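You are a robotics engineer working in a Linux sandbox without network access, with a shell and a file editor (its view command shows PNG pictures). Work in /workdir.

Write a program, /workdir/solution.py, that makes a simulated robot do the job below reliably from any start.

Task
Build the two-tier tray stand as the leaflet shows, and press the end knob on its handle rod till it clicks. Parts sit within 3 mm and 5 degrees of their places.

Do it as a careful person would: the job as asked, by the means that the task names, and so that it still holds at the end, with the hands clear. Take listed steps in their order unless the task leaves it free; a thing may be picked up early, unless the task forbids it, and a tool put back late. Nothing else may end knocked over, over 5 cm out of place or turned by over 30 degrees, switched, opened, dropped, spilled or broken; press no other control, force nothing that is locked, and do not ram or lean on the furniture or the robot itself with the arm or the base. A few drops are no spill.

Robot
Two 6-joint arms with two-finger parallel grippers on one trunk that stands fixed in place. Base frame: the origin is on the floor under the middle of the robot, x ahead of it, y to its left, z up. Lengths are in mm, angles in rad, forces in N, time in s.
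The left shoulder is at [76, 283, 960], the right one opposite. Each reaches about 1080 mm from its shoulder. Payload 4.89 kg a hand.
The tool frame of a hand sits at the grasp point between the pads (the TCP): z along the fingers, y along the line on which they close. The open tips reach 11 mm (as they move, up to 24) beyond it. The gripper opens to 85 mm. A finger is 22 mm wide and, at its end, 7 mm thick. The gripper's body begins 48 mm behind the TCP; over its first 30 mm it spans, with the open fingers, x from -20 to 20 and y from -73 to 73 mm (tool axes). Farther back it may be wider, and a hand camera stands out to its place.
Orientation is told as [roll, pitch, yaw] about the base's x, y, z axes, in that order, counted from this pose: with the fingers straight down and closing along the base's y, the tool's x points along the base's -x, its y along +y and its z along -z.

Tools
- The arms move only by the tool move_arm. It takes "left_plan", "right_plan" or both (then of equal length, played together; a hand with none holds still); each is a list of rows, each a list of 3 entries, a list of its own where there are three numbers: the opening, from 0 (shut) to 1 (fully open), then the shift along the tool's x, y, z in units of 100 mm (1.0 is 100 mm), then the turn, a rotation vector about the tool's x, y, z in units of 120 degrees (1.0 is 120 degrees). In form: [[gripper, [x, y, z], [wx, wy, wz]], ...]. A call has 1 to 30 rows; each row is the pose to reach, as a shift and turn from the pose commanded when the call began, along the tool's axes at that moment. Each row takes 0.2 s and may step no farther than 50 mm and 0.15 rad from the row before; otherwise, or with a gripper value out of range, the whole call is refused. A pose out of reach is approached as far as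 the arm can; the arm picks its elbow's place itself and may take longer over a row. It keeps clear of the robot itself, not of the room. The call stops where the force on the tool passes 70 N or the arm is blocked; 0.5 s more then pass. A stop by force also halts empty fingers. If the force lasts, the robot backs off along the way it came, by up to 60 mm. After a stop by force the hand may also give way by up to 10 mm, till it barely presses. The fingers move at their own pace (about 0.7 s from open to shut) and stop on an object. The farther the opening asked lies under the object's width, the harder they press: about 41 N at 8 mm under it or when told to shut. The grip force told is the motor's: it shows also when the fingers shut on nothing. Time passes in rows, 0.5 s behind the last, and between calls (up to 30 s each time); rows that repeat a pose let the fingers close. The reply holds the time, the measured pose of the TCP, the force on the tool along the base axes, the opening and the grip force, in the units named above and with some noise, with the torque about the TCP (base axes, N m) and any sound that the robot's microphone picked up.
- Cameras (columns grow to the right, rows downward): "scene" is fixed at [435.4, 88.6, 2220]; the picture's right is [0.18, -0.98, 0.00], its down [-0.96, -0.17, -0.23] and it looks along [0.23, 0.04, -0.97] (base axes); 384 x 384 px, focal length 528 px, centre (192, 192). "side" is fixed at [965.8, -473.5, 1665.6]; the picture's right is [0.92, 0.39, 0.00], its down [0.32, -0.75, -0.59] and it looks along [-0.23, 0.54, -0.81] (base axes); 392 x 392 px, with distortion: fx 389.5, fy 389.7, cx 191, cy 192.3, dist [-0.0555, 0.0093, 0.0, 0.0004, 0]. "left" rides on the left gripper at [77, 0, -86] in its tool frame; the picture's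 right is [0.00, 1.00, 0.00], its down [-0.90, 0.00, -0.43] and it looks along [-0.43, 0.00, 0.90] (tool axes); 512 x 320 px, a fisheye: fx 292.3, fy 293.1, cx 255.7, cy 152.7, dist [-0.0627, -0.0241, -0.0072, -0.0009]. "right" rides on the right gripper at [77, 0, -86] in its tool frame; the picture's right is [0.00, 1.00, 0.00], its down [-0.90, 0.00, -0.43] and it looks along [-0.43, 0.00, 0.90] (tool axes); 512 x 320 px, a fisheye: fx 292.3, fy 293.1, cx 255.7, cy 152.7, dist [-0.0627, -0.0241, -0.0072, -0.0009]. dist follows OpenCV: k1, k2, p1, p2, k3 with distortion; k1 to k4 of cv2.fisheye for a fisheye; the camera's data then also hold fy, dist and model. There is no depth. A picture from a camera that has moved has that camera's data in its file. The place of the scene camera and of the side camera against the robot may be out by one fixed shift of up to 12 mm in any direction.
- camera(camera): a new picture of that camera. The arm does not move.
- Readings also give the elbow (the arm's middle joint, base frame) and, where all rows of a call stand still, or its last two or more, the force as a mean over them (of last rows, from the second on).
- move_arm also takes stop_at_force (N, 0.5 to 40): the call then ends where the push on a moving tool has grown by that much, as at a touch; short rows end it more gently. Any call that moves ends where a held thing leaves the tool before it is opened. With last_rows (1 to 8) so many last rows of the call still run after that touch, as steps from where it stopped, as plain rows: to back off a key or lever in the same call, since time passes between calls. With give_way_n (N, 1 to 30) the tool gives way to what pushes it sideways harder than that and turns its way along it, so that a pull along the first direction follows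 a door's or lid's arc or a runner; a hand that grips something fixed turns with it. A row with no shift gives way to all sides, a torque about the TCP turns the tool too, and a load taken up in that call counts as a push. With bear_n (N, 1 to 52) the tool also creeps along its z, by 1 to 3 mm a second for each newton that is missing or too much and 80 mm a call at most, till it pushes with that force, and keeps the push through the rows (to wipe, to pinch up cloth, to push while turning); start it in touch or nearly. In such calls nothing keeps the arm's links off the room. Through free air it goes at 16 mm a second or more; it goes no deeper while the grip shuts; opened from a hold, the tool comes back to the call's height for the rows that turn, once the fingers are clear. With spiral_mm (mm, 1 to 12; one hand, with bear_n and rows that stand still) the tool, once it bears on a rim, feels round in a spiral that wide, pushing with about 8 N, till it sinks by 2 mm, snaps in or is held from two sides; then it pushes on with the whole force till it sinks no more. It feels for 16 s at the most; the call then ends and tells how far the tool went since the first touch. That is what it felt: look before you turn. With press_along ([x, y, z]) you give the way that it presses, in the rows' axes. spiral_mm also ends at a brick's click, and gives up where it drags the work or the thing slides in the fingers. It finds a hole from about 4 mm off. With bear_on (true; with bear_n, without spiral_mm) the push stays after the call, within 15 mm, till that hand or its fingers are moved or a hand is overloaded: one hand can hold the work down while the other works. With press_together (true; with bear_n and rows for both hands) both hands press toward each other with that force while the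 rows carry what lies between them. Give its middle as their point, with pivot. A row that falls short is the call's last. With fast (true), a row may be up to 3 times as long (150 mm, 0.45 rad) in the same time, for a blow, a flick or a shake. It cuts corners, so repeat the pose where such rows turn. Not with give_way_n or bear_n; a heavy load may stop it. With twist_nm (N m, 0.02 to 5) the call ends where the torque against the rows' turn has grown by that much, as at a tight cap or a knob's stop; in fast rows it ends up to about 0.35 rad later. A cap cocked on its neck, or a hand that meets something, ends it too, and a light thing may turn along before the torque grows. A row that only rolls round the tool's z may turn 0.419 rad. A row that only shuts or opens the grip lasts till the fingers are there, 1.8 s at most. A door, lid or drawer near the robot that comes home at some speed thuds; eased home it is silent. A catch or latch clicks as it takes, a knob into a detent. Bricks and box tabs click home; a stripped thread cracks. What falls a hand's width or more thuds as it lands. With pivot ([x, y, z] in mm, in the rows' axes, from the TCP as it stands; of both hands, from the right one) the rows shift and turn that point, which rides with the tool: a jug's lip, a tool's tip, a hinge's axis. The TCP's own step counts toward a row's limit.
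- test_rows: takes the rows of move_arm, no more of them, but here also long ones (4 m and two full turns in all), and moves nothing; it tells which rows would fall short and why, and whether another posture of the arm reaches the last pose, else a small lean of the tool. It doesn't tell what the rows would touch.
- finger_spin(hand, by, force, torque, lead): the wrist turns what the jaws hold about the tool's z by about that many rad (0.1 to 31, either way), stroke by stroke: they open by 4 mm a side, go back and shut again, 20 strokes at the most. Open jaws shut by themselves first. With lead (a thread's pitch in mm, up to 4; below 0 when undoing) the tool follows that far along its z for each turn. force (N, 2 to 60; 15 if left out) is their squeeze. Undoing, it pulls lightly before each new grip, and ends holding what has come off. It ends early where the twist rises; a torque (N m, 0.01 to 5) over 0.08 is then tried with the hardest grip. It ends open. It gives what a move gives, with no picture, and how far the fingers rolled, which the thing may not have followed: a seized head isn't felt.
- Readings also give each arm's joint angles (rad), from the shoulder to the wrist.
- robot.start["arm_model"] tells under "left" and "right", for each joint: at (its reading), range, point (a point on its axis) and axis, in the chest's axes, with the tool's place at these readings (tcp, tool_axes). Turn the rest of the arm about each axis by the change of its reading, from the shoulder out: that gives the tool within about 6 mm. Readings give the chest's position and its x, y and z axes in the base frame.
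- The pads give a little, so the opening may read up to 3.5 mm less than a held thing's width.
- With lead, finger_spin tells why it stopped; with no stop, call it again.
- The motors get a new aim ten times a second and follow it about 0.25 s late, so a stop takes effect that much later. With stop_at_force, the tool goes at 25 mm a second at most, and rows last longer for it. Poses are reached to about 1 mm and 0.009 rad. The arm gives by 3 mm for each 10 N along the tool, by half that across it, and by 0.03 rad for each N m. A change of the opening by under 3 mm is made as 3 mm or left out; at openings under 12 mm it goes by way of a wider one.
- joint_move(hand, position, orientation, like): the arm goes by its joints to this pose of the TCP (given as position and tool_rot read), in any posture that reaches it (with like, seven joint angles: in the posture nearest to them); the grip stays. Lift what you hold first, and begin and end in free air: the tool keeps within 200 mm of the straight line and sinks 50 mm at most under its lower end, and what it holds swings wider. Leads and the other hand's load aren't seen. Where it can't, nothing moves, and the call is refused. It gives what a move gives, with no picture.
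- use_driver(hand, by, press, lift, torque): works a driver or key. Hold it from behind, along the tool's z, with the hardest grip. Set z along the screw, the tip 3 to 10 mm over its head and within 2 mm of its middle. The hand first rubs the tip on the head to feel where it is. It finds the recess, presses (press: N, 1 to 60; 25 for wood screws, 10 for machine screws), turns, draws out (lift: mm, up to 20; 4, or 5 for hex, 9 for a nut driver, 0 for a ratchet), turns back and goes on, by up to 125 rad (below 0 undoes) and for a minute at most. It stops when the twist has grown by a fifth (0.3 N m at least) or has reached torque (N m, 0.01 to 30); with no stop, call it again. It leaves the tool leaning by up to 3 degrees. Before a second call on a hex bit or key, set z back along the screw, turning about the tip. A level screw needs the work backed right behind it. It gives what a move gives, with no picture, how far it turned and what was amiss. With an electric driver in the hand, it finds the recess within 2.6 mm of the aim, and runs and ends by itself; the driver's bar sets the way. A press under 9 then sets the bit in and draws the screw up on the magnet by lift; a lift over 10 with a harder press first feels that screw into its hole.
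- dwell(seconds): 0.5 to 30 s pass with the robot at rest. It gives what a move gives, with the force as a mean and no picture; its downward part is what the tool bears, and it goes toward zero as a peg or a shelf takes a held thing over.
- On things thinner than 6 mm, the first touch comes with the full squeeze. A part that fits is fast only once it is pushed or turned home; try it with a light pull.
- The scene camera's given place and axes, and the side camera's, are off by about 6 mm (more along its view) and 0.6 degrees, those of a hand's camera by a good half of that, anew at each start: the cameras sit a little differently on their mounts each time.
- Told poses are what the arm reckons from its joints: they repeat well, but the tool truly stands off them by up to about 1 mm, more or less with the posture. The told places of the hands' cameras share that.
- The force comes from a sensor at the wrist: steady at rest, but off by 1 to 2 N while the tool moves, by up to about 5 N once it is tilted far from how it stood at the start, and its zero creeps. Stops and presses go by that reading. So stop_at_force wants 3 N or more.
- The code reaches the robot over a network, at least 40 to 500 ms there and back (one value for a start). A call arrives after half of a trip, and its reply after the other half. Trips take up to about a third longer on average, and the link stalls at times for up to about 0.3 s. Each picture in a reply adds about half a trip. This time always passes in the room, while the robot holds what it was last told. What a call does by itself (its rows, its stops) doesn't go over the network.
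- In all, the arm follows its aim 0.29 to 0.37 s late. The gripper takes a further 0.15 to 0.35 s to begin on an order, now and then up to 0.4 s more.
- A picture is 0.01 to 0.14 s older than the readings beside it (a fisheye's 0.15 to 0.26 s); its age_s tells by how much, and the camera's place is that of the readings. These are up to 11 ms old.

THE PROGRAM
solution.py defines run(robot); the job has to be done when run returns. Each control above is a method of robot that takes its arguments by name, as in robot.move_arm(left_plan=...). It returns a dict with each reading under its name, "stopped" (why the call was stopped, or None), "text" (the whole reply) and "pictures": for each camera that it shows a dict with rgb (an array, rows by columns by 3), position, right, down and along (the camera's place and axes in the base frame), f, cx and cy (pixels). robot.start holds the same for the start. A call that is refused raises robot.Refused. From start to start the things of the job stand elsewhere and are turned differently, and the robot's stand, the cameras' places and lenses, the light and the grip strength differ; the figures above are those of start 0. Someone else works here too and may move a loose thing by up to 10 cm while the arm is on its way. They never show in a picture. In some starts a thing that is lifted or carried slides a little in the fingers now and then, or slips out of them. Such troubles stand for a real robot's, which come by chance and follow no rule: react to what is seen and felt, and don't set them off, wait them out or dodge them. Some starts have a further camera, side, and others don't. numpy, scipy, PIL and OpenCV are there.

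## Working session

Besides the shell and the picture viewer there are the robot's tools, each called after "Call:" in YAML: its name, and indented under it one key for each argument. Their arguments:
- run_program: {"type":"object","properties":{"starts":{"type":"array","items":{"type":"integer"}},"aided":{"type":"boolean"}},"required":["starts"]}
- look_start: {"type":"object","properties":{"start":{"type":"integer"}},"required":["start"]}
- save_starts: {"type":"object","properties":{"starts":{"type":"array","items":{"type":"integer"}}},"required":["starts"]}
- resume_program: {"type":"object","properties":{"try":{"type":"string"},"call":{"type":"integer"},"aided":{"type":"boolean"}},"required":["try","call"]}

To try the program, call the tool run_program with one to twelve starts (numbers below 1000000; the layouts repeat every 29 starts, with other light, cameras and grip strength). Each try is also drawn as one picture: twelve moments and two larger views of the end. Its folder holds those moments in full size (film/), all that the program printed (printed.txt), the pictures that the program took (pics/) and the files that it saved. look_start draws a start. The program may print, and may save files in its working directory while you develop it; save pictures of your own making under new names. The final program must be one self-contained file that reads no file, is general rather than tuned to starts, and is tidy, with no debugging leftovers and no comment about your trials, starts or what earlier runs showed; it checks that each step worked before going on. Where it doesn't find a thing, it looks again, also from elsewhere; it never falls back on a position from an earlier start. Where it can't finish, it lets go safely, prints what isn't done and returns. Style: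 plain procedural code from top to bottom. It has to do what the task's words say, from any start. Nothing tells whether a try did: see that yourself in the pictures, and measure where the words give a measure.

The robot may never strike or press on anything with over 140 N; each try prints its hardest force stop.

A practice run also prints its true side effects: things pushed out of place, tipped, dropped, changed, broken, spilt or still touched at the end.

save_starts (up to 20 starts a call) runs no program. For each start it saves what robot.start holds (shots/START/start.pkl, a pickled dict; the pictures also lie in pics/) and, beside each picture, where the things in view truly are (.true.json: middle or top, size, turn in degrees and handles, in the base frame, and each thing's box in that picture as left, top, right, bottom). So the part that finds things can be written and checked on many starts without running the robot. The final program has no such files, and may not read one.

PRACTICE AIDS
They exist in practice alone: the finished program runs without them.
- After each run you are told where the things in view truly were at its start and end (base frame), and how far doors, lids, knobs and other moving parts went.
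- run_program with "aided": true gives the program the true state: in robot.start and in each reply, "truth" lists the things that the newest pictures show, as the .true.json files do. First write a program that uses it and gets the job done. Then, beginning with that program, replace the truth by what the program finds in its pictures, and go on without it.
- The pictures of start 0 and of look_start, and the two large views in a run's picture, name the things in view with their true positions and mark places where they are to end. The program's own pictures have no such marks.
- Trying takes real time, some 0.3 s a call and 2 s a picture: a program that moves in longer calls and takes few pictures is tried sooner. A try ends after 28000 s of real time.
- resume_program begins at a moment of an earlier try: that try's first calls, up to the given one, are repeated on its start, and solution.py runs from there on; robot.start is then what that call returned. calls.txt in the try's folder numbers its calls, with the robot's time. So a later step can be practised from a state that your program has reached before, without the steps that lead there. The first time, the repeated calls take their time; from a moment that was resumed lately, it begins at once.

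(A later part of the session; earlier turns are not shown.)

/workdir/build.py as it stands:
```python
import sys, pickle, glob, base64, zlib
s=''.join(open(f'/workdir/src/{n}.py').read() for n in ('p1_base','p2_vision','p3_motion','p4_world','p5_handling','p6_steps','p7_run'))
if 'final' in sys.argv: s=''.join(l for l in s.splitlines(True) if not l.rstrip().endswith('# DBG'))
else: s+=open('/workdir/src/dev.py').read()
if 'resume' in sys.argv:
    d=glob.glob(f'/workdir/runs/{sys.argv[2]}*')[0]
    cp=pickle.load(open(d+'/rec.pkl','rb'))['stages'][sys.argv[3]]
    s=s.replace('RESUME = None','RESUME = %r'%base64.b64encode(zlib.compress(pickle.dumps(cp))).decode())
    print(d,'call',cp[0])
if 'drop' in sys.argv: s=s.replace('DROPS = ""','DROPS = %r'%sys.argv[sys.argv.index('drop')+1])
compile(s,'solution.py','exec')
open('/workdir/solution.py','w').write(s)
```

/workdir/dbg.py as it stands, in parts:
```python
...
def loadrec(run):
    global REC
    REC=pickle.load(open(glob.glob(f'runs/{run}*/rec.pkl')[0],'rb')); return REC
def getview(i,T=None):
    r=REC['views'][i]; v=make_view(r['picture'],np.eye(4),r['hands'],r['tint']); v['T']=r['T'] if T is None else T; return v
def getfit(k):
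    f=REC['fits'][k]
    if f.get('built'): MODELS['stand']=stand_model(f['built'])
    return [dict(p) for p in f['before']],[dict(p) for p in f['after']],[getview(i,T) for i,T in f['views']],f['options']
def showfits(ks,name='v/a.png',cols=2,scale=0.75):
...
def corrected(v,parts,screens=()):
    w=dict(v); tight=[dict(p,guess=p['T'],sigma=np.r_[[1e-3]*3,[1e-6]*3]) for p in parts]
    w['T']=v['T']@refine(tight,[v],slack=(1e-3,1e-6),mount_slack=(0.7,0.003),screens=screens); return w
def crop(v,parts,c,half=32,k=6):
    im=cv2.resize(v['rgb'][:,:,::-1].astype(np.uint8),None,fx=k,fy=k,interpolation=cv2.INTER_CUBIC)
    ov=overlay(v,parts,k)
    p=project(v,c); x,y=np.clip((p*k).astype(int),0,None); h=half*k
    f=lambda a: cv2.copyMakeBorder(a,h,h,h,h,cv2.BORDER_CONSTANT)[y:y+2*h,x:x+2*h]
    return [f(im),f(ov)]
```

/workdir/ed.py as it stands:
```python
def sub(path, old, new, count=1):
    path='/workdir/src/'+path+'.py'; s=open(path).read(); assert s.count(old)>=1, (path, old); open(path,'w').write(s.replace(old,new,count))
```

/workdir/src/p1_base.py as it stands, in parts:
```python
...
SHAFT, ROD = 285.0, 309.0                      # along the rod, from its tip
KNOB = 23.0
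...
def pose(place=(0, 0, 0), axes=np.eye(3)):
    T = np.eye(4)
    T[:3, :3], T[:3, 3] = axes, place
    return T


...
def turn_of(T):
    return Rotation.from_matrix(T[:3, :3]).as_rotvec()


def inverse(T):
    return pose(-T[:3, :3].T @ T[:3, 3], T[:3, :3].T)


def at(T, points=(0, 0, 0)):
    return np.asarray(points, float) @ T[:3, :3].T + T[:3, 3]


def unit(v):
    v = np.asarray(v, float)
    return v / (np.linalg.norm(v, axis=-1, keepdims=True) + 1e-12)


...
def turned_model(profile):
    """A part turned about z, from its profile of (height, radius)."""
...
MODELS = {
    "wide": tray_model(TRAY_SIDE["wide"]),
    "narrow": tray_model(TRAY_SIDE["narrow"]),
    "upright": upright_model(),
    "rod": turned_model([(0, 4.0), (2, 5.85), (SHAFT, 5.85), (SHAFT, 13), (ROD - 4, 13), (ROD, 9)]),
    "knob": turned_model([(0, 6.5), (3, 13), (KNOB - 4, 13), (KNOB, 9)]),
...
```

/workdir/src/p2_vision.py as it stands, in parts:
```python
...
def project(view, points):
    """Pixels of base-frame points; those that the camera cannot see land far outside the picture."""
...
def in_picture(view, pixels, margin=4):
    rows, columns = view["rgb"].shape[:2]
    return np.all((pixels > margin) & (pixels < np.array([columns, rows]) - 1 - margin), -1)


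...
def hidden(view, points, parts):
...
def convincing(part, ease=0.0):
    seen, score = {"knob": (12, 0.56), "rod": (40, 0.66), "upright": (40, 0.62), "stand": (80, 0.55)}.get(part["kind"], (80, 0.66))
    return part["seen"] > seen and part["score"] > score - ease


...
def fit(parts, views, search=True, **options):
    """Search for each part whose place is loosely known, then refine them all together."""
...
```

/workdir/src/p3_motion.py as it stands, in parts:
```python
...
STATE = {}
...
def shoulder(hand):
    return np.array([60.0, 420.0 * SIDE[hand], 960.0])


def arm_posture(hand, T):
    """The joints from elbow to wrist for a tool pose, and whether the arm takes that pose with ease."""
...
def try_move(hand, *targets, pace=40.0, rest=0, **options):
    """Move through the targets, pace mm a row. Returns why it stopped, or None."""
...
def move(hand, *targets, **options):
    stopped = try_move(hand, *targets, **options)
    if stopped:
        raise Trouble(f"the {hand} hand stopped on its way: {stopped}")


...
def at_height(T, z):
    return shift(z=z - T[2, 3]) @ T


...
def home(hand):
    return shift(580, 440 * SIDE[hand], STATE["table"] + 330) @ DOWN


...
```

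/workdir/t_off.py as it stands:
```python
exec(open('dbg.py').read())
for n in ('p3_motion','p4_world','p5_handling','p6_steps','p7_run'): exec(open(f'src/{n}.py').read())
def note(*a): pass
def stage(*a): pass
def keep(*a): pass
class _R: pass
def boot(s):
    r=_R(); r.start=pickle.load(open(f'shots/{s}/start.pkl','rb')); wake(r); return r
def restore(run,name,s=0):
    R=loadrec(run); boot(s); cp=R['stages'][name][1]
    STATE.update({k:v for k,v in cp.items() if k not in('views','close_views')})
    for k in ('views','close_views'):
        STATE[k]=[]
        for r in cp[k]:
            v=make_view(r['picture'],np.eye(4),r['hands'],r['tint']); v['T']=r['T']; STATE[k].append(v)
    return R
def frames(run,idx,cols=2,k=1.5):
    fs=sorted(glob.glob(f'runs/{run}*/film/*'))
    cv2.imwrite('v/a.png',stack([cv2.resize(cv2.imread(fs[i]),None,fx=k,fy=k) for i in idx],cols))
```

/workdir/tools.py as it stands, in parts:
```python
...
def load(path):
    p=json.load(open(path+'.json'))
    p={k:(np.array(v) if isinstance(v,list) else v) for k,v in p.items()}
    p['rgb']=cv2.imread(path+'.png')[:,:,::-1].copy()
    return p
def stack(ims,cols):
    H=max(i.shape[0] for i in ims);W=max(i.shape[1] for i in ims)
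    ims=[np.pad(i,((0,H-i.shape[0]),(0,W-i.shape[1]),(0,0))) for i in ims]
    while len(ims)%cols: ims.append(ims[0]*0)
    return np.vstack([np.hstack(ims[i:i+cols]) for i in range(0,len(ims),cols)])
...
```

```bash
cd /workdir && awk -F/ '$1>=174 && $1<=263' runs/014_start19/log.txt | cut -c1-230 | grep -v "tried" | head -70
```

```text
174/f70   measured [840.31, 96.64, 739.13] 0.27 ((0.88 484.94) (0.82 682.23))
174/f71     parts wide:(0.93 255 [0.0035, 0.0028, -0.004]) left upright:(0.80 97 [-0.11, 0.32, 0.0]) right upright:(0.76 130 [0.02, -0.1, 0.0])
174/f71 seated narrow [0.34, -0.46, 1.32] [-0.0003, -0.0136, -0.0025]
174/f71 === stage fetch rod t 352.30
174/f71 located rod [658.84, 172.92, 758.61] [-0.11, 0.99, -0.0] [0.0, -0.0, -1.0] 0.91
174/f71   grasp 0.00 (left [643.07, 317.07, 773.29] [0.0, -0.0, -1.0] [-0.11, 0.99, -0.0])
177/f72   again rod [659.13, 170.09, 757.89] 0.89 147.91
179/f73   again rod [659.0, 171.18, 760.6] 0.87 111.98
179/f74   again rod [659.04, 170.71, 759.46] 0.90 260.72
183/f74 gripped rod 25.50 [-0.4, 0.7, 0.6] [-0.41, 0.16, 0.53]
185/f76   in hand left rod change [-4.93, -0.51, 3.94] [0.0026, 0.0919, -0.0123] 0.72 50.18
185/f76   carry at 865.03 2
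187/f77   in hand left rod change [-0.0637, 0.0168, -0.0806] [0.0, -0.0032, 0.001] 0.68 49.62
188/f77 === stage insert rod t 381.70
193/f78   measured [841.18, 96.11, 741.0] 0.09 ((0.80 956.01) (0.65 412.61))
193/f79   measured [841.77, 95.84, 741.19] -0.40 ((0.79 956.32) (0.47 394.68))
193/f81   in hand left rod change [0.81, 0.51, -8.93] [-0.0, -0.13, 0.01] 0.61 390.38
193/f82   measured [841.09, 95.39, 741.35] -0.19 ((0.80 953.24) (0.87 393.19))
193/f83     parts wide:(0.70 30 [0.0001, -0.0011, 0.0006]) left upright:(0.71 178 [0.04, 0.98, 0.01]) right upright:(0.90 75 [0.15, 0.26, 0.01]) narrow:(0.89 663 [-0.14, -0.26, -0.0])
193/f83   in hand left rod change [3.25, 0.15, 0.15] [-0.0001, 0.04, -0.0106] 0.88 394.05
193/f83   line up [23.38, -19.78, -27.83] [0.0779, -0.0013, 0.0531]
193/f83 TROUBLE rod the part is far off its way 
193/f83 === stage trouble rod 0 t 389.00
205/f84   in hand left rod change [1.62, -0.24, 1.25] [0.0002, -0.0067, -0.0022] 0.81 162.69
205/f85   measured [841.16, 96.14, 741.54] -0.35 ((0.90 1887.57))
205/f86     parts wide:(0.92 367 [0.0004, 0.0037, -0.0039]) left upright:(0.89 214 [0.17, 0.94, 0.01]) right upright:(0.80 213 [0.24, -0.19, 0.06]) narrow:(0.93 1096 [-0.21, -0.4, 0.06])
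205/f86 === stage fetch rod t 416.70
205/f86   carry at 960.04 0
207/f88   hold unclear 0.66 39.20
207/f96 TROUBLE rod the rod is not in the left hand as it should be 
207/f96 === stage trouble rod 1 t 419.70
215/f97   in hand left rod change [0.52, -0.02, 0.57] [0.0, 0.0025, 0.0012] 0.74 189.15
215/f98   measured [841.09, 96.45, 741.45] -0.35 ((0.89 1881.93))
215/f99     parts wide:(0.91 366 [-0.0002, 0.0046, -0.0043]) left upright:(0.86 214 [0.19, 0.88, -0.01]) right upright:(0.79 212 [0.24, -0.24, 0.09]) narrow:(0.92 1093 [-0.23, -0.4, 0.06])
222/f99 put down rod [786.0, 404.0, 750.38] [0.5, 0.87, 0.02]
222/f99   carry at 956.02 0
224/f101   hold unclear 0.67 37.20
224/f109 TROUBLE rod the rod is not in the left hand as it should be 
224/f109 === stage trouble rod 2 t 459.90
232/f110   in hand left rod change [-0.01, -0.25, -0.02] [0.0003, 0.0048, 0.0047] 0.76 309.82
232/f111   measured [841.14, 96.31, 741.55] -0.35 ((0.89 1866.52))
232/f112     parts wide:(0.94 366 [-0.0001, 0.0033, -0.0027]) left upright:(0.87 215 [0.29, 0.97, 0.01]) right upright:(0.79 211 [0.22, -0.23, 0.08]) narrow:(0.92 1081 [-0.23, -0.38, 0.02])
232/f112 === stage fetch rod t 478.50
232/f112   carry at 849.55 0
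234/f114   hold unclear 0.69 39.20
234/f122 TROUBLE rod the rod is not in the left hand as it should be 
234/f122 === stage trouble rod 3 t 483.90
242/f123   in hand left rod change [-0.09, 0.41, 0.21] [-0.0005, 0.0023, -0.0058] 0.74 192.99
242/f124   measured [841.17, 96.3, 741.57] -0.30 ((0.89 1888.25))
242/f125     parts wide:(0.93 370 [0.0009, 0.0039, -0.0036]) left upright:(0.88 214 [0.2, 0.88, 0.01]) right upright:(0.78 213 [0.19, -0.19, 0.06]) narrow:(0.91 1097 [-0.25, -0.41, 0.06])
249/f125 put down rod [786.0, 380.0, 750.38] [0.5, 0.87, 0.02]
249/f125   carry at 956.82 0
251/f127   hold unclear 0.67 37.20
251/f135 TROUBLE rod the rod is not in the left hand as it should be 
251/f135 === stage trouble rod 4 t 524.60
259/f136   in hand left rod change [-0.14, -0.11, -0.24] [0.0002, 0.0016, 0.0054] 0.77 314.33
259/f137   measured [841.25, 96.38, 741.52] -0.33 ((0.89 1875.76))
259/f138     parts wide:(0.94 368 [-0.0002, 0.0039, -0.0002]) left upright:(0.89 213 [0.29, 0.9, -0.02]) right upright:(0.79 212 [0.24, -0.22, 0.05]) narrow:(0.92 1089 [-0.23, -0.4, 0.04])
259/f138 === stage fetch rod t 544.60
259/f138   carry at 849.75 0
261/f140   in hand left rod change [0.6, -0.61, 0.53] [0.0025, 0.0065, -0.003] 0.68 41.20
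262/f140 === stage insert rod t 552.10
```

```bash
cd /workdir && grep -h -A1 "gripped rod" runs/01[1-4]*/log.txt | grep "in hand" | cut -c1-150; rm -f v/a.png; python3 -c "
exec(open('/workdir/t_off.py').read())
R=loadrec('014_start19'); showfits([75,76,87,88],'v/a.png',2,0.8)
for k in (75,76,77,87,88): print(k,R['fits'][k]['after'][0]['score'],R['fits'][k]['after'][0]['seen'])
"
```

```text
194/f81   in hand left rod change [0.57, 0.48, -0.45] [-0.0013, -0.0147, 0.0027] 0.77 55.43
186/f80   in hand left rod change [-0.11, -0.67, -1.66] [0.0009, 0.0073, 0.0013] 0.58 41.20
185/f76   in hand left rod change [-4.93, -0.51, 3.94] [0.0026, 0.0919, -0.0123] 0.72 50.18
171/f73   in hand left rod change [0.09, 0.42, -0.64] [-0.0006, 0.0069, 0.0092] 0.63 50.45
188/f78   in hand left rod change [0.0, -0.87, -1.35] [0.0011, 0.007, -0.0028] 0.63 43.20
168/f75   in hand left rod change [-0.1, 0.24, -1.3] [-0.0004, 0.0071, 0.0029] 0.66 45.15
172/f77   in hand left rod change [0.07, -0.51, -0.9] [0.0008, 0.0037, 0.0005] 0.72 46.69
243/f102   in hand left rod change [0.16, -0.11, -1.23] [0.0001, 0.0071, -0.0011] 0.70 52.35
189/f74   in hand left rod change [0.49, -0.02, -0.95] [-0.0, 0.0016, 0.001] 0.75 54.32
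170/f76   in hand left rod change [-0.05, 0.22, -1.03] [-0.0003, 0.0041, 0.0012] 0.68 43.20
75 0.5228215767634855 43.2
76 0.7168873134607338 50.17653554350852
77 0.6798301354014982 49.6205125710416
87 0.6855203619909502 39.2
88 0.6628959276018099 39.2
```

View /workdir/v/a.png

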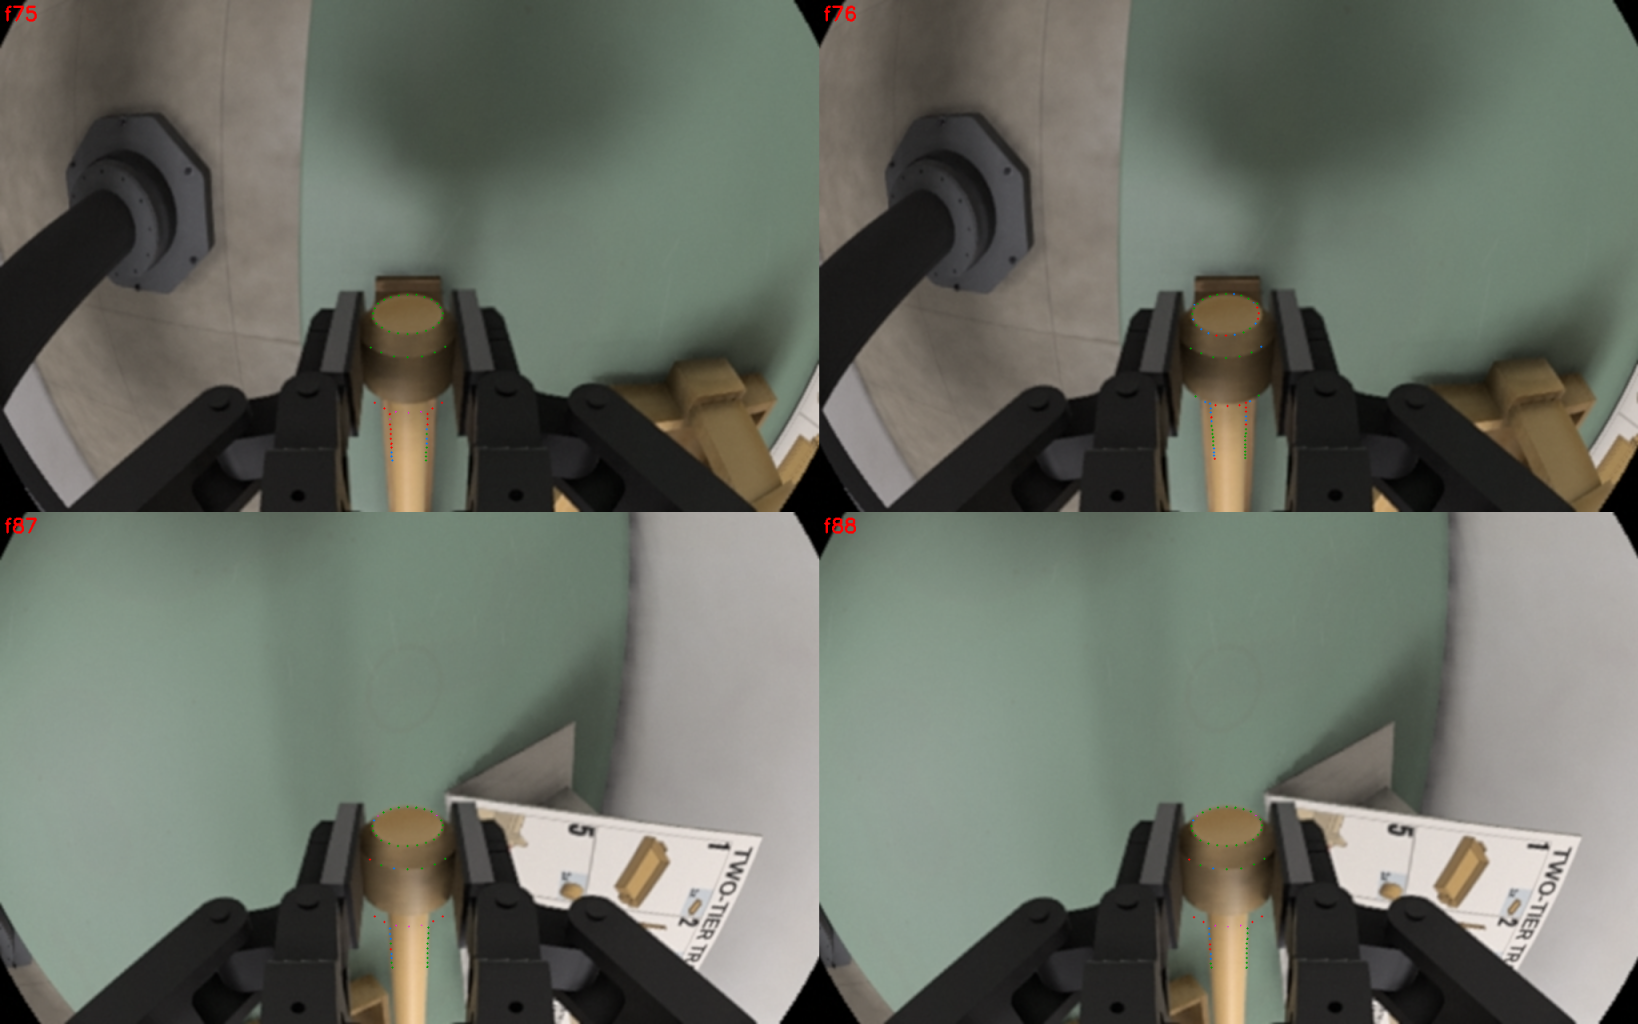

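```bash
cd /workdir && rm -f v/a.png && cat > t1.py <<'E'
exec(open('/workdir/t_off.py').read())
c=[]
for d in sorted(glob.glob('runs/014_start*')):
    R=pickle.load(open(d+'/rec.pkl','rb'))
    for k,f in enumerate(R['fits']):
        for p in f['after']:
            if p['kind']=='rod' and p['score']>0.75:
                h=at(p['T'],(0,0,SHAFT+10))
                for i,T in f['views']:
                    r=R['views'][i]; v=dict(T=T,lens=r['picture'],rgb=r['picture']['rgb'],hands=r['hands'])
                    px=project(v,h); s=h-at(T); 
                    if in_picture(v,px,30) and abs(unit(s)@p['T'][:3,2])<0.25 and not hidden(v,(h-30*unit(s))[None],[]).any():
                        c.append((np.linalg.norm(s),d,k,i,T,p))
c.sort(key=lambda x:x[0]); ims=[]; seen=set()
for dist,d,k,i,T,p in c:
    if (d,i) in seen: continue
    seen.add((d,i)); loadrec(d[5:]+'/../'+d[5:]) if 0 else None
    REC=pickle.load(open(d+'/rec.pkl','rb')); v=getview(i,T); print(round(dist),d,k)
    ims+=crop(corrected(v,[p]),[p],at(p['T'],(0,0,SHAFT+5)),25,10)
    if len(ims)>=8: break
cv2.imwrite('v/a.png',stack(ims,4))
E
python3 t1.py
```

```text
404 runs/014_start27 22
419 runs/014_start2 24
424 runs/014_start20 27
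426 runs/014_start24 29
```

View /workdir/v/a.png

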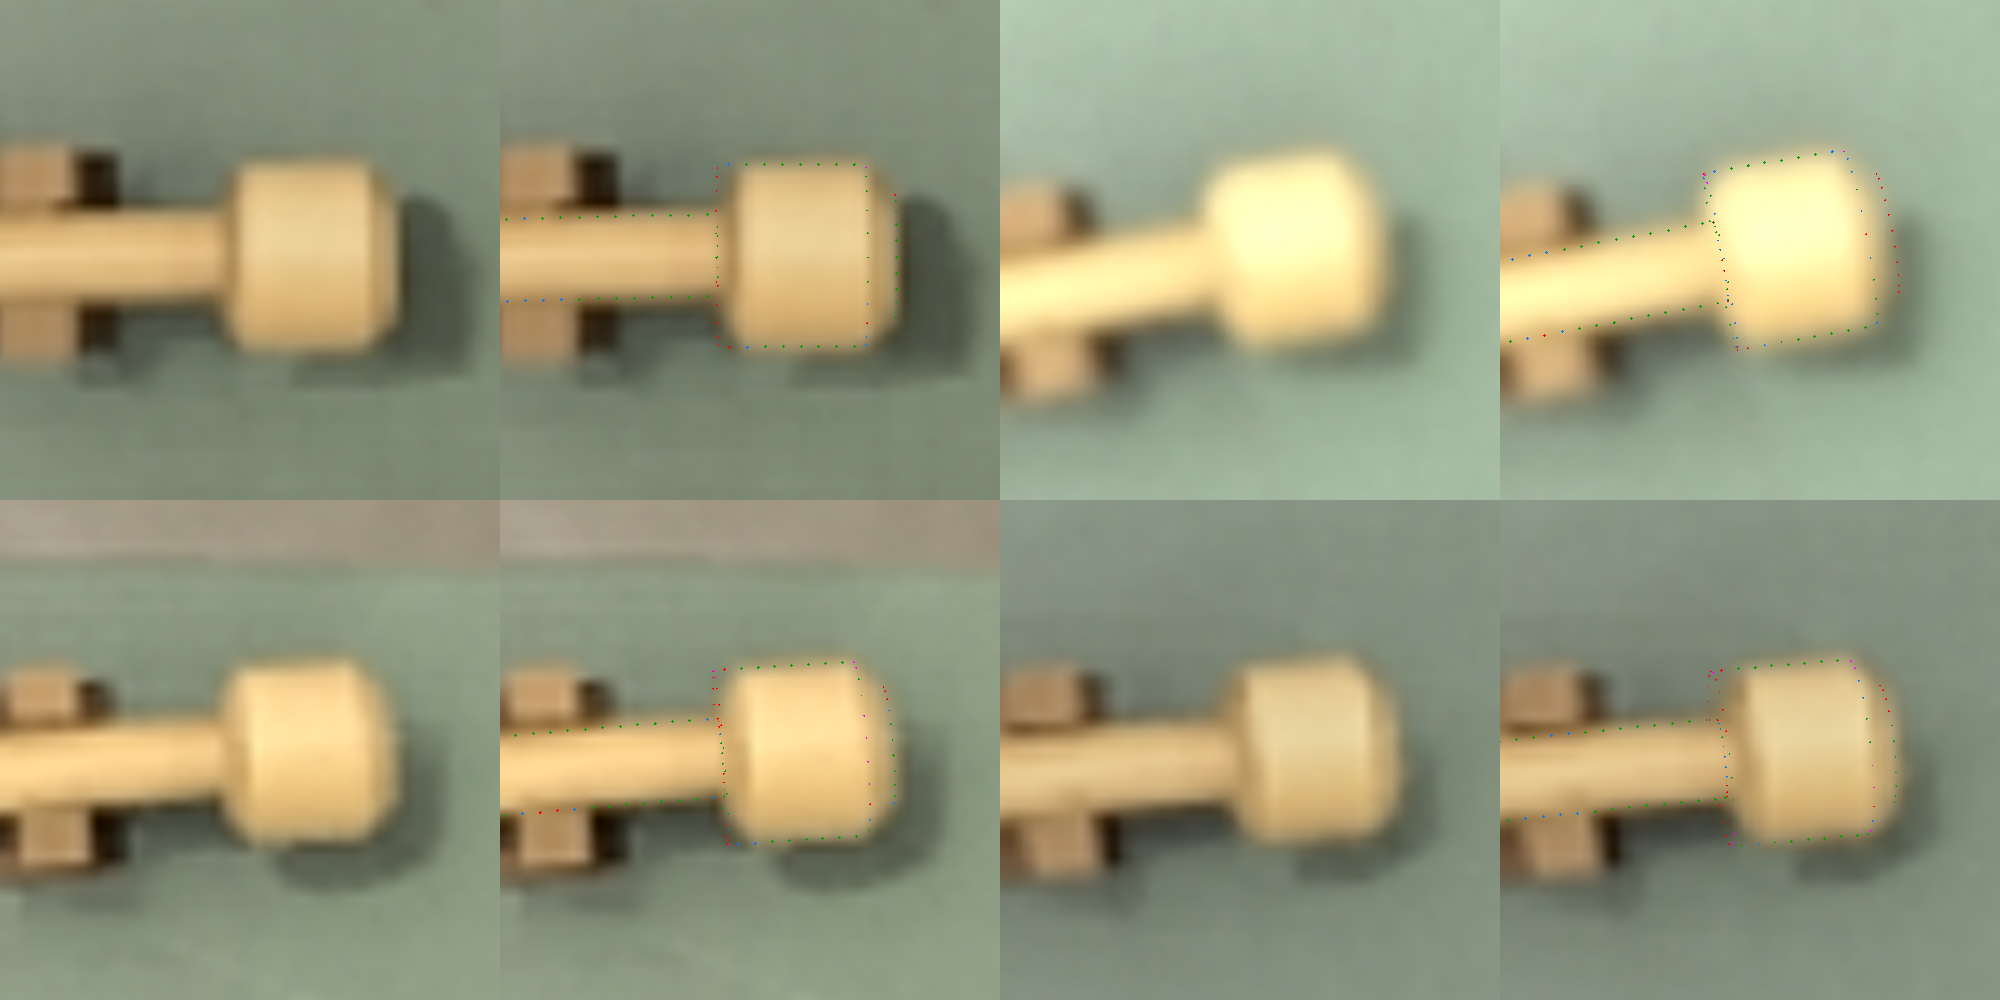

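```bash
cd /workdir && cat > t1.py <<'E'
exec(open('/workdir/t_off.py').read())
data=[]
for d in sorted(glob.glob('runs/014_start*')):
    REC=pickle.load(open(d+'/rec.pkl','rb')); n=0
    for k,f in enumerate(REC['fits']):
        p=f['before'][0]
        if p['kind']=='rod' and len(f['before'])==1 and len(f['views'])==1 and p['sigma'][0]==1.0 and n<2:
            b,a,vs,o=getfit(k); data.append((b,vs,o)); n+=1
print(len(data))
def ev(a,r0,b,r1,L=ROD,R=13):
    MODELS['rod']=turned_model([(0,4.0),(2,5.85),(SHAFT,5.85)]+([(SHAFT,r0)] if r0>5.85 else [])+[(SHAFT+a,R),(L-b,R),(L,r1)])
    sc=[];ch=[]
    for b_,vs,o in data:
        p=dict(b_[0]); fit([p],vs,**o); sc.append(p['score']); ch.append(at(inverse(b_[0]['T'])@p['T'],(0,0,SHAFT+14))-(0,0,SHAFT+14))
    return np.mean(sc),np.min(sc),np.mean(ch,0),np.std(ch,0)
for args in [(0,5.85,4,9),(3,5.85,4,9),(3,9,4,9),(4,9,4,9),(3.5,9,4,9),(2.5,9,4,9),(3,9,3,9),(3,9,3.5,9),(3,9,4.5,9),(3,9,4,8.5),(3,9,4,9.5),(3,9,3.5,9,308.5),(3,9,3,9,308),(3,9,4,9,308)]:
    print(args,*[np.round(x,3) for x in ev(*args)])
E
python3 t1.py
```

```text
18
(0, 5.85, 4, 9) 0.646 0.407 [-0.88   0.207 -0.043] [0.398 0.33  0.292]
(3, 5.85, 4, 9) 0.736 0.456 [-0.703  0.21  -0.158] [0.337 0.326 0.242]
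(3, 9, 4, 9) 0.736 0.456 [-0.703  0.21  -0.158] [0.337 0.326 0.242]
(4, 9, 4, 9) 0.742 0.56 [-1.183  0.219  0.145] [0.526 0.335 0.392]
(3.5, 9, 4, 9) 0.734 0.456 [-0.96   0.215  0.002] [0.468 0.332 0.316]
(2.5, 9, 4, 9) 0.689 0.456 [-0.703  0.202 -0.158] [0.27  0.319 0.278]
(3, 9, 3, 9) 0.688 0.467 [-0.566  0.21  -0.197] [0.336 0.32  0.204]
(3, 9, 3.5, 9) 0.706 0.456 [-0.642  0.214 -0.198] [0.335 0.327 0.243]
(3, 9, 4.5, 9) 0.746 0.546 [-0.484  0.219 -0.215] [0.392 0.326 0.218]
(3, 9, 4, 8.5) 0.702 0.571 [-0.656  0.128  0.075] [0.399 0.252 0.29 ]
(3, 9, 4, 9.5) 0.744 0.56 [-0.017  0.212 -0.658] [0.344 0.357 0.211]
(3, 9, 3.5, 9, 308.5) 0.713 0.45 [-0.839  0.217  0.281] [0.464 0.333 0.343]
(3, 9, 3, 9, 308) 0.687 0.577 [-0.843  0.21   0.624] [0.508 0.338 0.438]
(3, 9, 4, 9, 308) 0.73 0.581 [-0.913  0.211  0.7  ] [0.57  0.336 0.455]
```

```bash
cd /workdir && cat > t1.py <<'E'
from ed import sub
sub('p1_base','(SHAFT, 5.85), (SHAFT, 13), (ROD - 4, 13)','(SHAFT, 5.85), (SHAFT, 9), (SHAFT + 4, 13), (ROD - 4, 13)')
sub('p2_vision','"rod": (40, 0.66)','"rod": (30, 0.66)')
exec(open('/workdir/t_off.py').read())
data=[];rods=[]
for d in sorted(glob.glob('runs/014_start*')):
    REC=pickle.load(open(d+'/rec.pkl','rb')); n=0
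    for k,f in enumerate(REC['fits']):
        p=f['before'][0]
        if p['kind']=='knob' and len(f['before'])==1 and f['after'][0]['score']>0.6 and f['after'][0]['seen']>25 and n<4 and k>60:
            b,a,vs,o=getfit(k); data.append((a,vs,o)); n+=1
        if p['kind']=='rod' and len(f['before'])==1 and len(f['views'])==1 and p['sigma'][0]==1.0:
            b,a,vs,o=getfit(k); q=dict(b[0]); fit([q],vs,**o); q2=dict(b[0],sigma=np.r_[5,5,5,.1,.1,.1]); fit([q2],vs,**o)
            print(d[9:],k,'%.2f %.0f | %.2f %.0f'%(q['score'],q['seen'],q2['score'],q2['seen']),turn_of(q['T']@inverse(b[0]['T'])),turn_of(q2['T']@inverse(b[0]['T'])))
print(len(data))
def ev(prof):
    MODELS['knob']=turned_model(prof)
    sc=[]
    for b_,vs,o in data:
        p=dict(b_[0]); fit([p],vs,**o); sc.append(p['score'])
    return np.mean(sc),np.min(sc)
for prof in ([(0,6.5),(3,13),(19,13),(23,9)],[(0,9),(4,13),(20,13),(24,9)],[(0,9),(4,13),(19,13),(23,9)],[(0,9),(3,13),(19,13),(23,9)],[(0,10),(3,13),(19,13),(23,9)],[(0,10),(3,13),(20,13),(23,10)],[(0,9.5),(3.5,13),(19.5,13),(23,9.5)]):
    print(prof,*[np.round(x,3) for x in ev(prof)])
E
python3 t1.py; awk -F/ '$1>=300' runs/014_start24/log.txt | cut -c1-200 | grep -v "tried" | head -70
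```

```text
start1 80 0.69 45 | 0.70 44 [ 0.004  0.001 -0.001] [-0.004  0.005 -0.002]
start1 81 0.65 43 | 0.81 46 [-0.     0.     0.004] [0.051 0.001 0.038]
start19 75 0.66 45 | 0.70 45 [ 0.003  0.001 -0.   ] [ 0.    -0.001  0.045]
start19 77 0.59 51 | 0.69 43 [-0.002  0.    -0.001] [-0.077  0.003 -0.06 ]
start19 87 0.84 43 | 0.84 43 [ 0.002  0.    -0.002] [ 0.003  0.002 -0.003]
start19 100 0.85 43 | 0.85 43 [ 0.002 -0.    -0.004] [ 0.005 -0.    -0.005]
start19 113 0.79 43 | 0.79 43 [-0.001  0.     0.002] [-0.001  0.001  0.002]
start19 126 0.86 43 | 0.86 43 [ 0.002 -0.    -0.006] [ 0.005 -0.    -0.008]
start19 139 0.82 43 | 0.82 45 [-0.     0.001  0.003] [0.002 0.003 0.004]
start2 73 0.71 54 | 0.69 54 [ 0.006  0.001 -0.009] [ 0.009 -0.001 -0.019]
start2 74 0.73 54 | 0.86 56 [0.001 0.    0.013] [0.034 0.002 0.038]
start20 78 0.73 46 | 0.70 45 [0.001 0.001 0.003] [-0.006  0.005  0.002]
start20 79 0.80 44 | 0.80 42 [-0.004  0.001 -0.   ] [-0.017  0.004 -0.008]
start22 75 0.73 47 | 0.74 45 [ 0.004 -0.001 -0.004] [-0.003 -0.001 -0.006]
start22 76 0.81 47 | 0.77 46 [-0.005  0.     0.002] [-0.019  0.002 -0.008]
start24 77 0.84 50 | 0.86 49 [ 0.002  0.001 -0.   ] [-0.002  0.004 -0.   ]
start24 78 0.81 48 | 0.82 46 [-0.006  0.001  0.002] [-0.013  0.003 -0.002]
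start25 102 0.76 55 | 0.75 55 [ 0.002 -0.    -0.   ] [ 0.     0.    -0.001]
start25 103 0.83 55 | 0.79 54 [-0.004  0.    -0.001] [-0.011  0.    -0.007]
start27 74 0.79 58 | 0.81 57 [-0.    -0.    -0.001] [-0.01  -0.    -0.001]
start27 75 0.85 57 | 0.81 55 [-0.004  0.    -0.002] [-0.014  0.001 -0.009]
start28 76 0.81 44 | 0.81 44 [ 0.003  0.    -0.001] [-0.001 -0.001 -0.002]
start28 77 0.56 43 | 0.74 45 [-0.001  0.001  0.006] [0.036 0.    0.033]
36
[(0, 6.5), (3, 13), (19, 13), (23, 9)] 0.759 0.682
[(0, 9), (4, 13), (20, 13), (24, 9)] 0.76 0.678
[(0, 9), (4, 13), (19, 13), (23, 9)] 0.762 0.686
[(0, 9), (3, 13), (19, 13), (23, 9)] 0.761 0.682
[(0, 10), (3, 13), (19, 13), (23, 9)] 0.76 0.687
[(0, 10), (3, 13), (20, 13), (23, 10)] 0.695 0.609
[(0, 9.5), (3.5, 13), (19.5, 13), (23, 9.5)] 0.749 0.675
```

```bash
cd /workdir && cat > t1.py <<'E'
from ed import sub
sub('p5_handling','''    for spread, twist, ease in ((1.0, 0.01, 0.1 * bool(MODELS[STATE["held"][hand][0]]["barrels"])), (5.0, 0.1, 0.05)):
''','''    kind, in_hand = STATE["held"][hand]
    for spread, twist, ease in ((1.0, 0.01, {"rod": 0.2, "knob": 0.1}.get(kind, 0)), (5.0, 0.1, 0.05)):
''')
sub('p5_handling','''    kind, in_hand = STATE["held"][hand]
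    slides =''','''    slides =''')
sub('p5_handling','- at(now)) > 25:','- at(now)) > 40:')
sub('p1_base','[(0, 6.5), (3, 13), (KNOB - 4, 13)','[(0, 9), (3.5, 13), (KNOB - 4, 13)')
E
python3 t1.py; grep -A80 "stage fetch knob" runs/014_start24/log.txt | cut -c1-250 | grep -v "tried" | head -70
```

```text
228/f92 === stage fetch knob t 400.00
236/f97 located knob [952.31, -107.15, 752.67] [-0.02, -0.0, 1.0] [0.89, -0.46, 0.02] 0.76
236/f97   grasp 0.01 (right [951.52, -115.66, 769.26] [0.05, 0.63, -0.77] [0.03, 0.77, 0.63])
238/f97   ! move_arm None (right hand out of reach, approached as far as the arm can: row 10 (row 10: joint 3 at its end (1 is at the shoulder); short by 3.0 mm and 0.052 rad))
238/f97 TROUBLE knob the right hand stopped on its way: fell short 
238/f97 === stage trouble knob 0 t 430.90
241/f97   ! move_arm None (right hand out of reach, approached as far as the arm can: row 3 (row 3: joint 3 at its end (1 is at the shoulder); short by 7.0 mm and 0.0 rad))
242/f97   ! move_arm None (right hand out of reach, approached as far as the arm can: row 2 (row 2: joint 3 at its end (1 is at the shoulder); short by 10.0 mm and 0.0 rad))
243/f97 TROUBLE knob the right hand stopped on its way: fell short 
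243/f97 === stage trouble knob 1 t 440.80
254/f98   measured [823.82, 81.78, 738.74] -9.88 ((0.90 1820.82))
254/f99     parts wide:(0.89 339 [-0.008, -0.0024, -0.0087]) left upright:(0.85 149 [-0.04, 0.54, 0.02]) right upright:(0.76 206 [0.02, -0.46, -0.01]) narrow:(0.94 1134 [0.21, -0.03, 0.09]) rod:(0.71 589 [-0.38, 0.47, 0.79])
254/f99 === stage fetch knob t 459.40
260/f105 located knob [953.01, -106.79, 751.09] [-0.01, -0.0, 1.0] [-0.51, 0.86, -0.0] 0.73
260/f105   grasp 0.05 (right [950.63, -115.0, 767.67] [0.17, 0.61, -0.77] [0.19, 0.75, 0.63])
262/f106   again knob [952.45, -106.47, 751.28] 0.81 31.20
264/f107   again knob [952.46, -106.68, 751.94] 0.86 31.20
264/f108   again knob [952.41, -106.58, 751.87] 0.90 62.40
268/f108 gripped knob 25.20 [-0.5, 0.9, 0.7] [-0.69, -0.21, -0.63]
273/f109   in hand right knob change [0.47, 0.47, -0.18] [-0.0007, 0.0014, 0.0] 0.79 20.20
273/f109   carry at 841.54 0
276/f109 === stage press knob t 515.60
278/f110   measured [824.98, 81.82, 739.72] -9.67 ((0.86 498.05) (0.71 21.20))
278/f111     parts wide:(0.98 195 [-0.0033, -0.0069, -0.0027]) left upright:(0.00 0 [-0.0, 0.0, -0.0]) right upright:(0.78 99 [0.19, 0.24, -0.04]) narrow:(0.84 188 [-0.05, 0.85, 0.07]) rod:(0.00 0 [-0.38, 0.47, 0.79])
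278/f111   in hand right knob change [-1.09, -1.25, 0.13] [0.0031, -0.0053, -0.0002] 0.71 21.20
278/f111   line up [0.64, 0.29, 0.38] [-0.0052, -0.0031, 0.0021]
280/f111   settled [-0.44, 0.53, 0.34] [0.0012, -0.0002, 0.0008]
281/f111   push right 28.49 went [2.1, 28.8, 0.2] [0.1, 0.7, 0.8] None
282/f111 knob on [0.7, -0.1, 0.2] [-0.18, -0.19, -8.18]
283/f111 press 1 [0.19, -0.2, -11.03] [0.2, -1.7, -0.5] [1.0, 1.8, -1.0] [835.6, 252.3, 953.0]
284/f111 press 2 [0.17, 0.05, -10.8] [-0.1, -5.0, -0.6] [1.6, 5.4, -0.7] [835.1, 252.1, 953.2]
285/f111 press 3 [0.75, -0.2, -11.05] [-0.6, -7.8, -0.5] [1.7, 8.0, -1.3] [835.3, 252.2, 953.2]
286/f111 press 4 [0.81, 0.08, -11.13] [-0.8, -10.6, -0.1] [1.5, 10.7, -0.9] [835.5, 252.1, 953.2]
287/f111 press 5 [0.81, 0.02, -11.21] [-0.9, -13.3, 0.1] [1.4, 13.3, -1.1] [836.0, 251.9, 953.0]
288/f111   ! move_arm None (heard: snap)
288/f111 press 6 [1.07, -0.11, -11.46] [-1.3, -14.5, 0.7] [2.5, 15.0, -0.9] [835.8, 251.4, 953.0]
289/f111 unloaded [0.4, 0.0, 0.2] [1.0, 0.3, -1.3] [-0.17, 0.02, -11.8]
289/f111 clicked True
295/f112   measured [826.45, 81.94, 739.39] -9.49 ((0.83 637.68) (0.84 38.98))
295/f113     parts wide:(0.83 83 [-0.01, 0.0022, -0.0006]) left upright:(0.74 76 [0.07, -0.2, -0.01]) right upright:(0.65 111 [0.22, -0.45, 0.03]) narrow:(0.87 357 [0.85, 0.56, -0.03]) rod:(0.91 133 [-0.3, 0.49, 0.34])
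295/f113 seated knob [-1.85, 0.25, -0.48] [-0.0, -0.0023, 0.0001]
298/f113 === stage end t 554.60
298/f113 done 554.60 real 632.52 cpu 73.64
```

```bash
cd /workdir && cat > t1.py <<'E'
from ed import sub
sub('p3_motion','''def travel(hand, target, clear, **options):
    """Go to the target with the TCP no lower than clear while it goes across."""
    start = STATE["aim"][hand]
    move(hand, at_height(start, max(clear, start[2, 3])), at_height(target, max(clear, target[2, 3])), target, **options)
''','''def aloft(hand, T, height):
    """The tool pose raised to at least a height, and drawn toward the shoulder where the arm's reach asks for it."""
    T, inward = at_height(T, max(height, T[2, 3])), unit((shoulder(hand) - at(T)) * (1, 1, 0))
    return next((S for S in (pose(d * inward) @ T for d in range(0, 200, 10)) if arm_posture(hand, S)[1]), T)


def travel(hand, target, height, **options):
    """Go to the target with the TCP no lower than the height while it goes across."""
    move(hand, aloft(hand, STATE["aim"][hand], height), aloft(hand, target, height), target, **options)
''')
sub('p3_motion','''back @ at_height(start, max(start[2, 3], STATE["table"] + 280)), home(hand))''','''aloft(hand, back @ start, STATE["table"] + 280), home(hand))''')
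sub('p4_world','''[at_height(S, max(S[2, 3], STATE["table"] + 320)) for S in (start, T)]''','''[aloft(hand, S, STATE["table"] + 320) for S in (start, T)]''')
sub('p4_world','''at_height(STATE["aim"][hand], max(STATE["aim"][hand][2, 3], T[2, 3] - 40)), T)''','''aloft(hand, STATE["aim"][hand], T[2, 3] - 40), T)''')
sub('p6_steps','''at_height(before, max(before[2, 3], STATE["table"] + 300))''','''aloft(taker, before, STATE["table"] + 300)''')
sub('p5_handling','''    if try_move(hand, clear, pace=15):
''','''    if try_move(hand, clear, pace=15) not in (None, "fell short"):
''')
E
python3 t1.py; python3 build.py drop upright:right:0.35:2:40,upright:left:0.35:2:30,knob:right:0.6:2:30,rod:left:0.5:2:40,narrow:left:0.4:2:30
```

```text
(no output)
```

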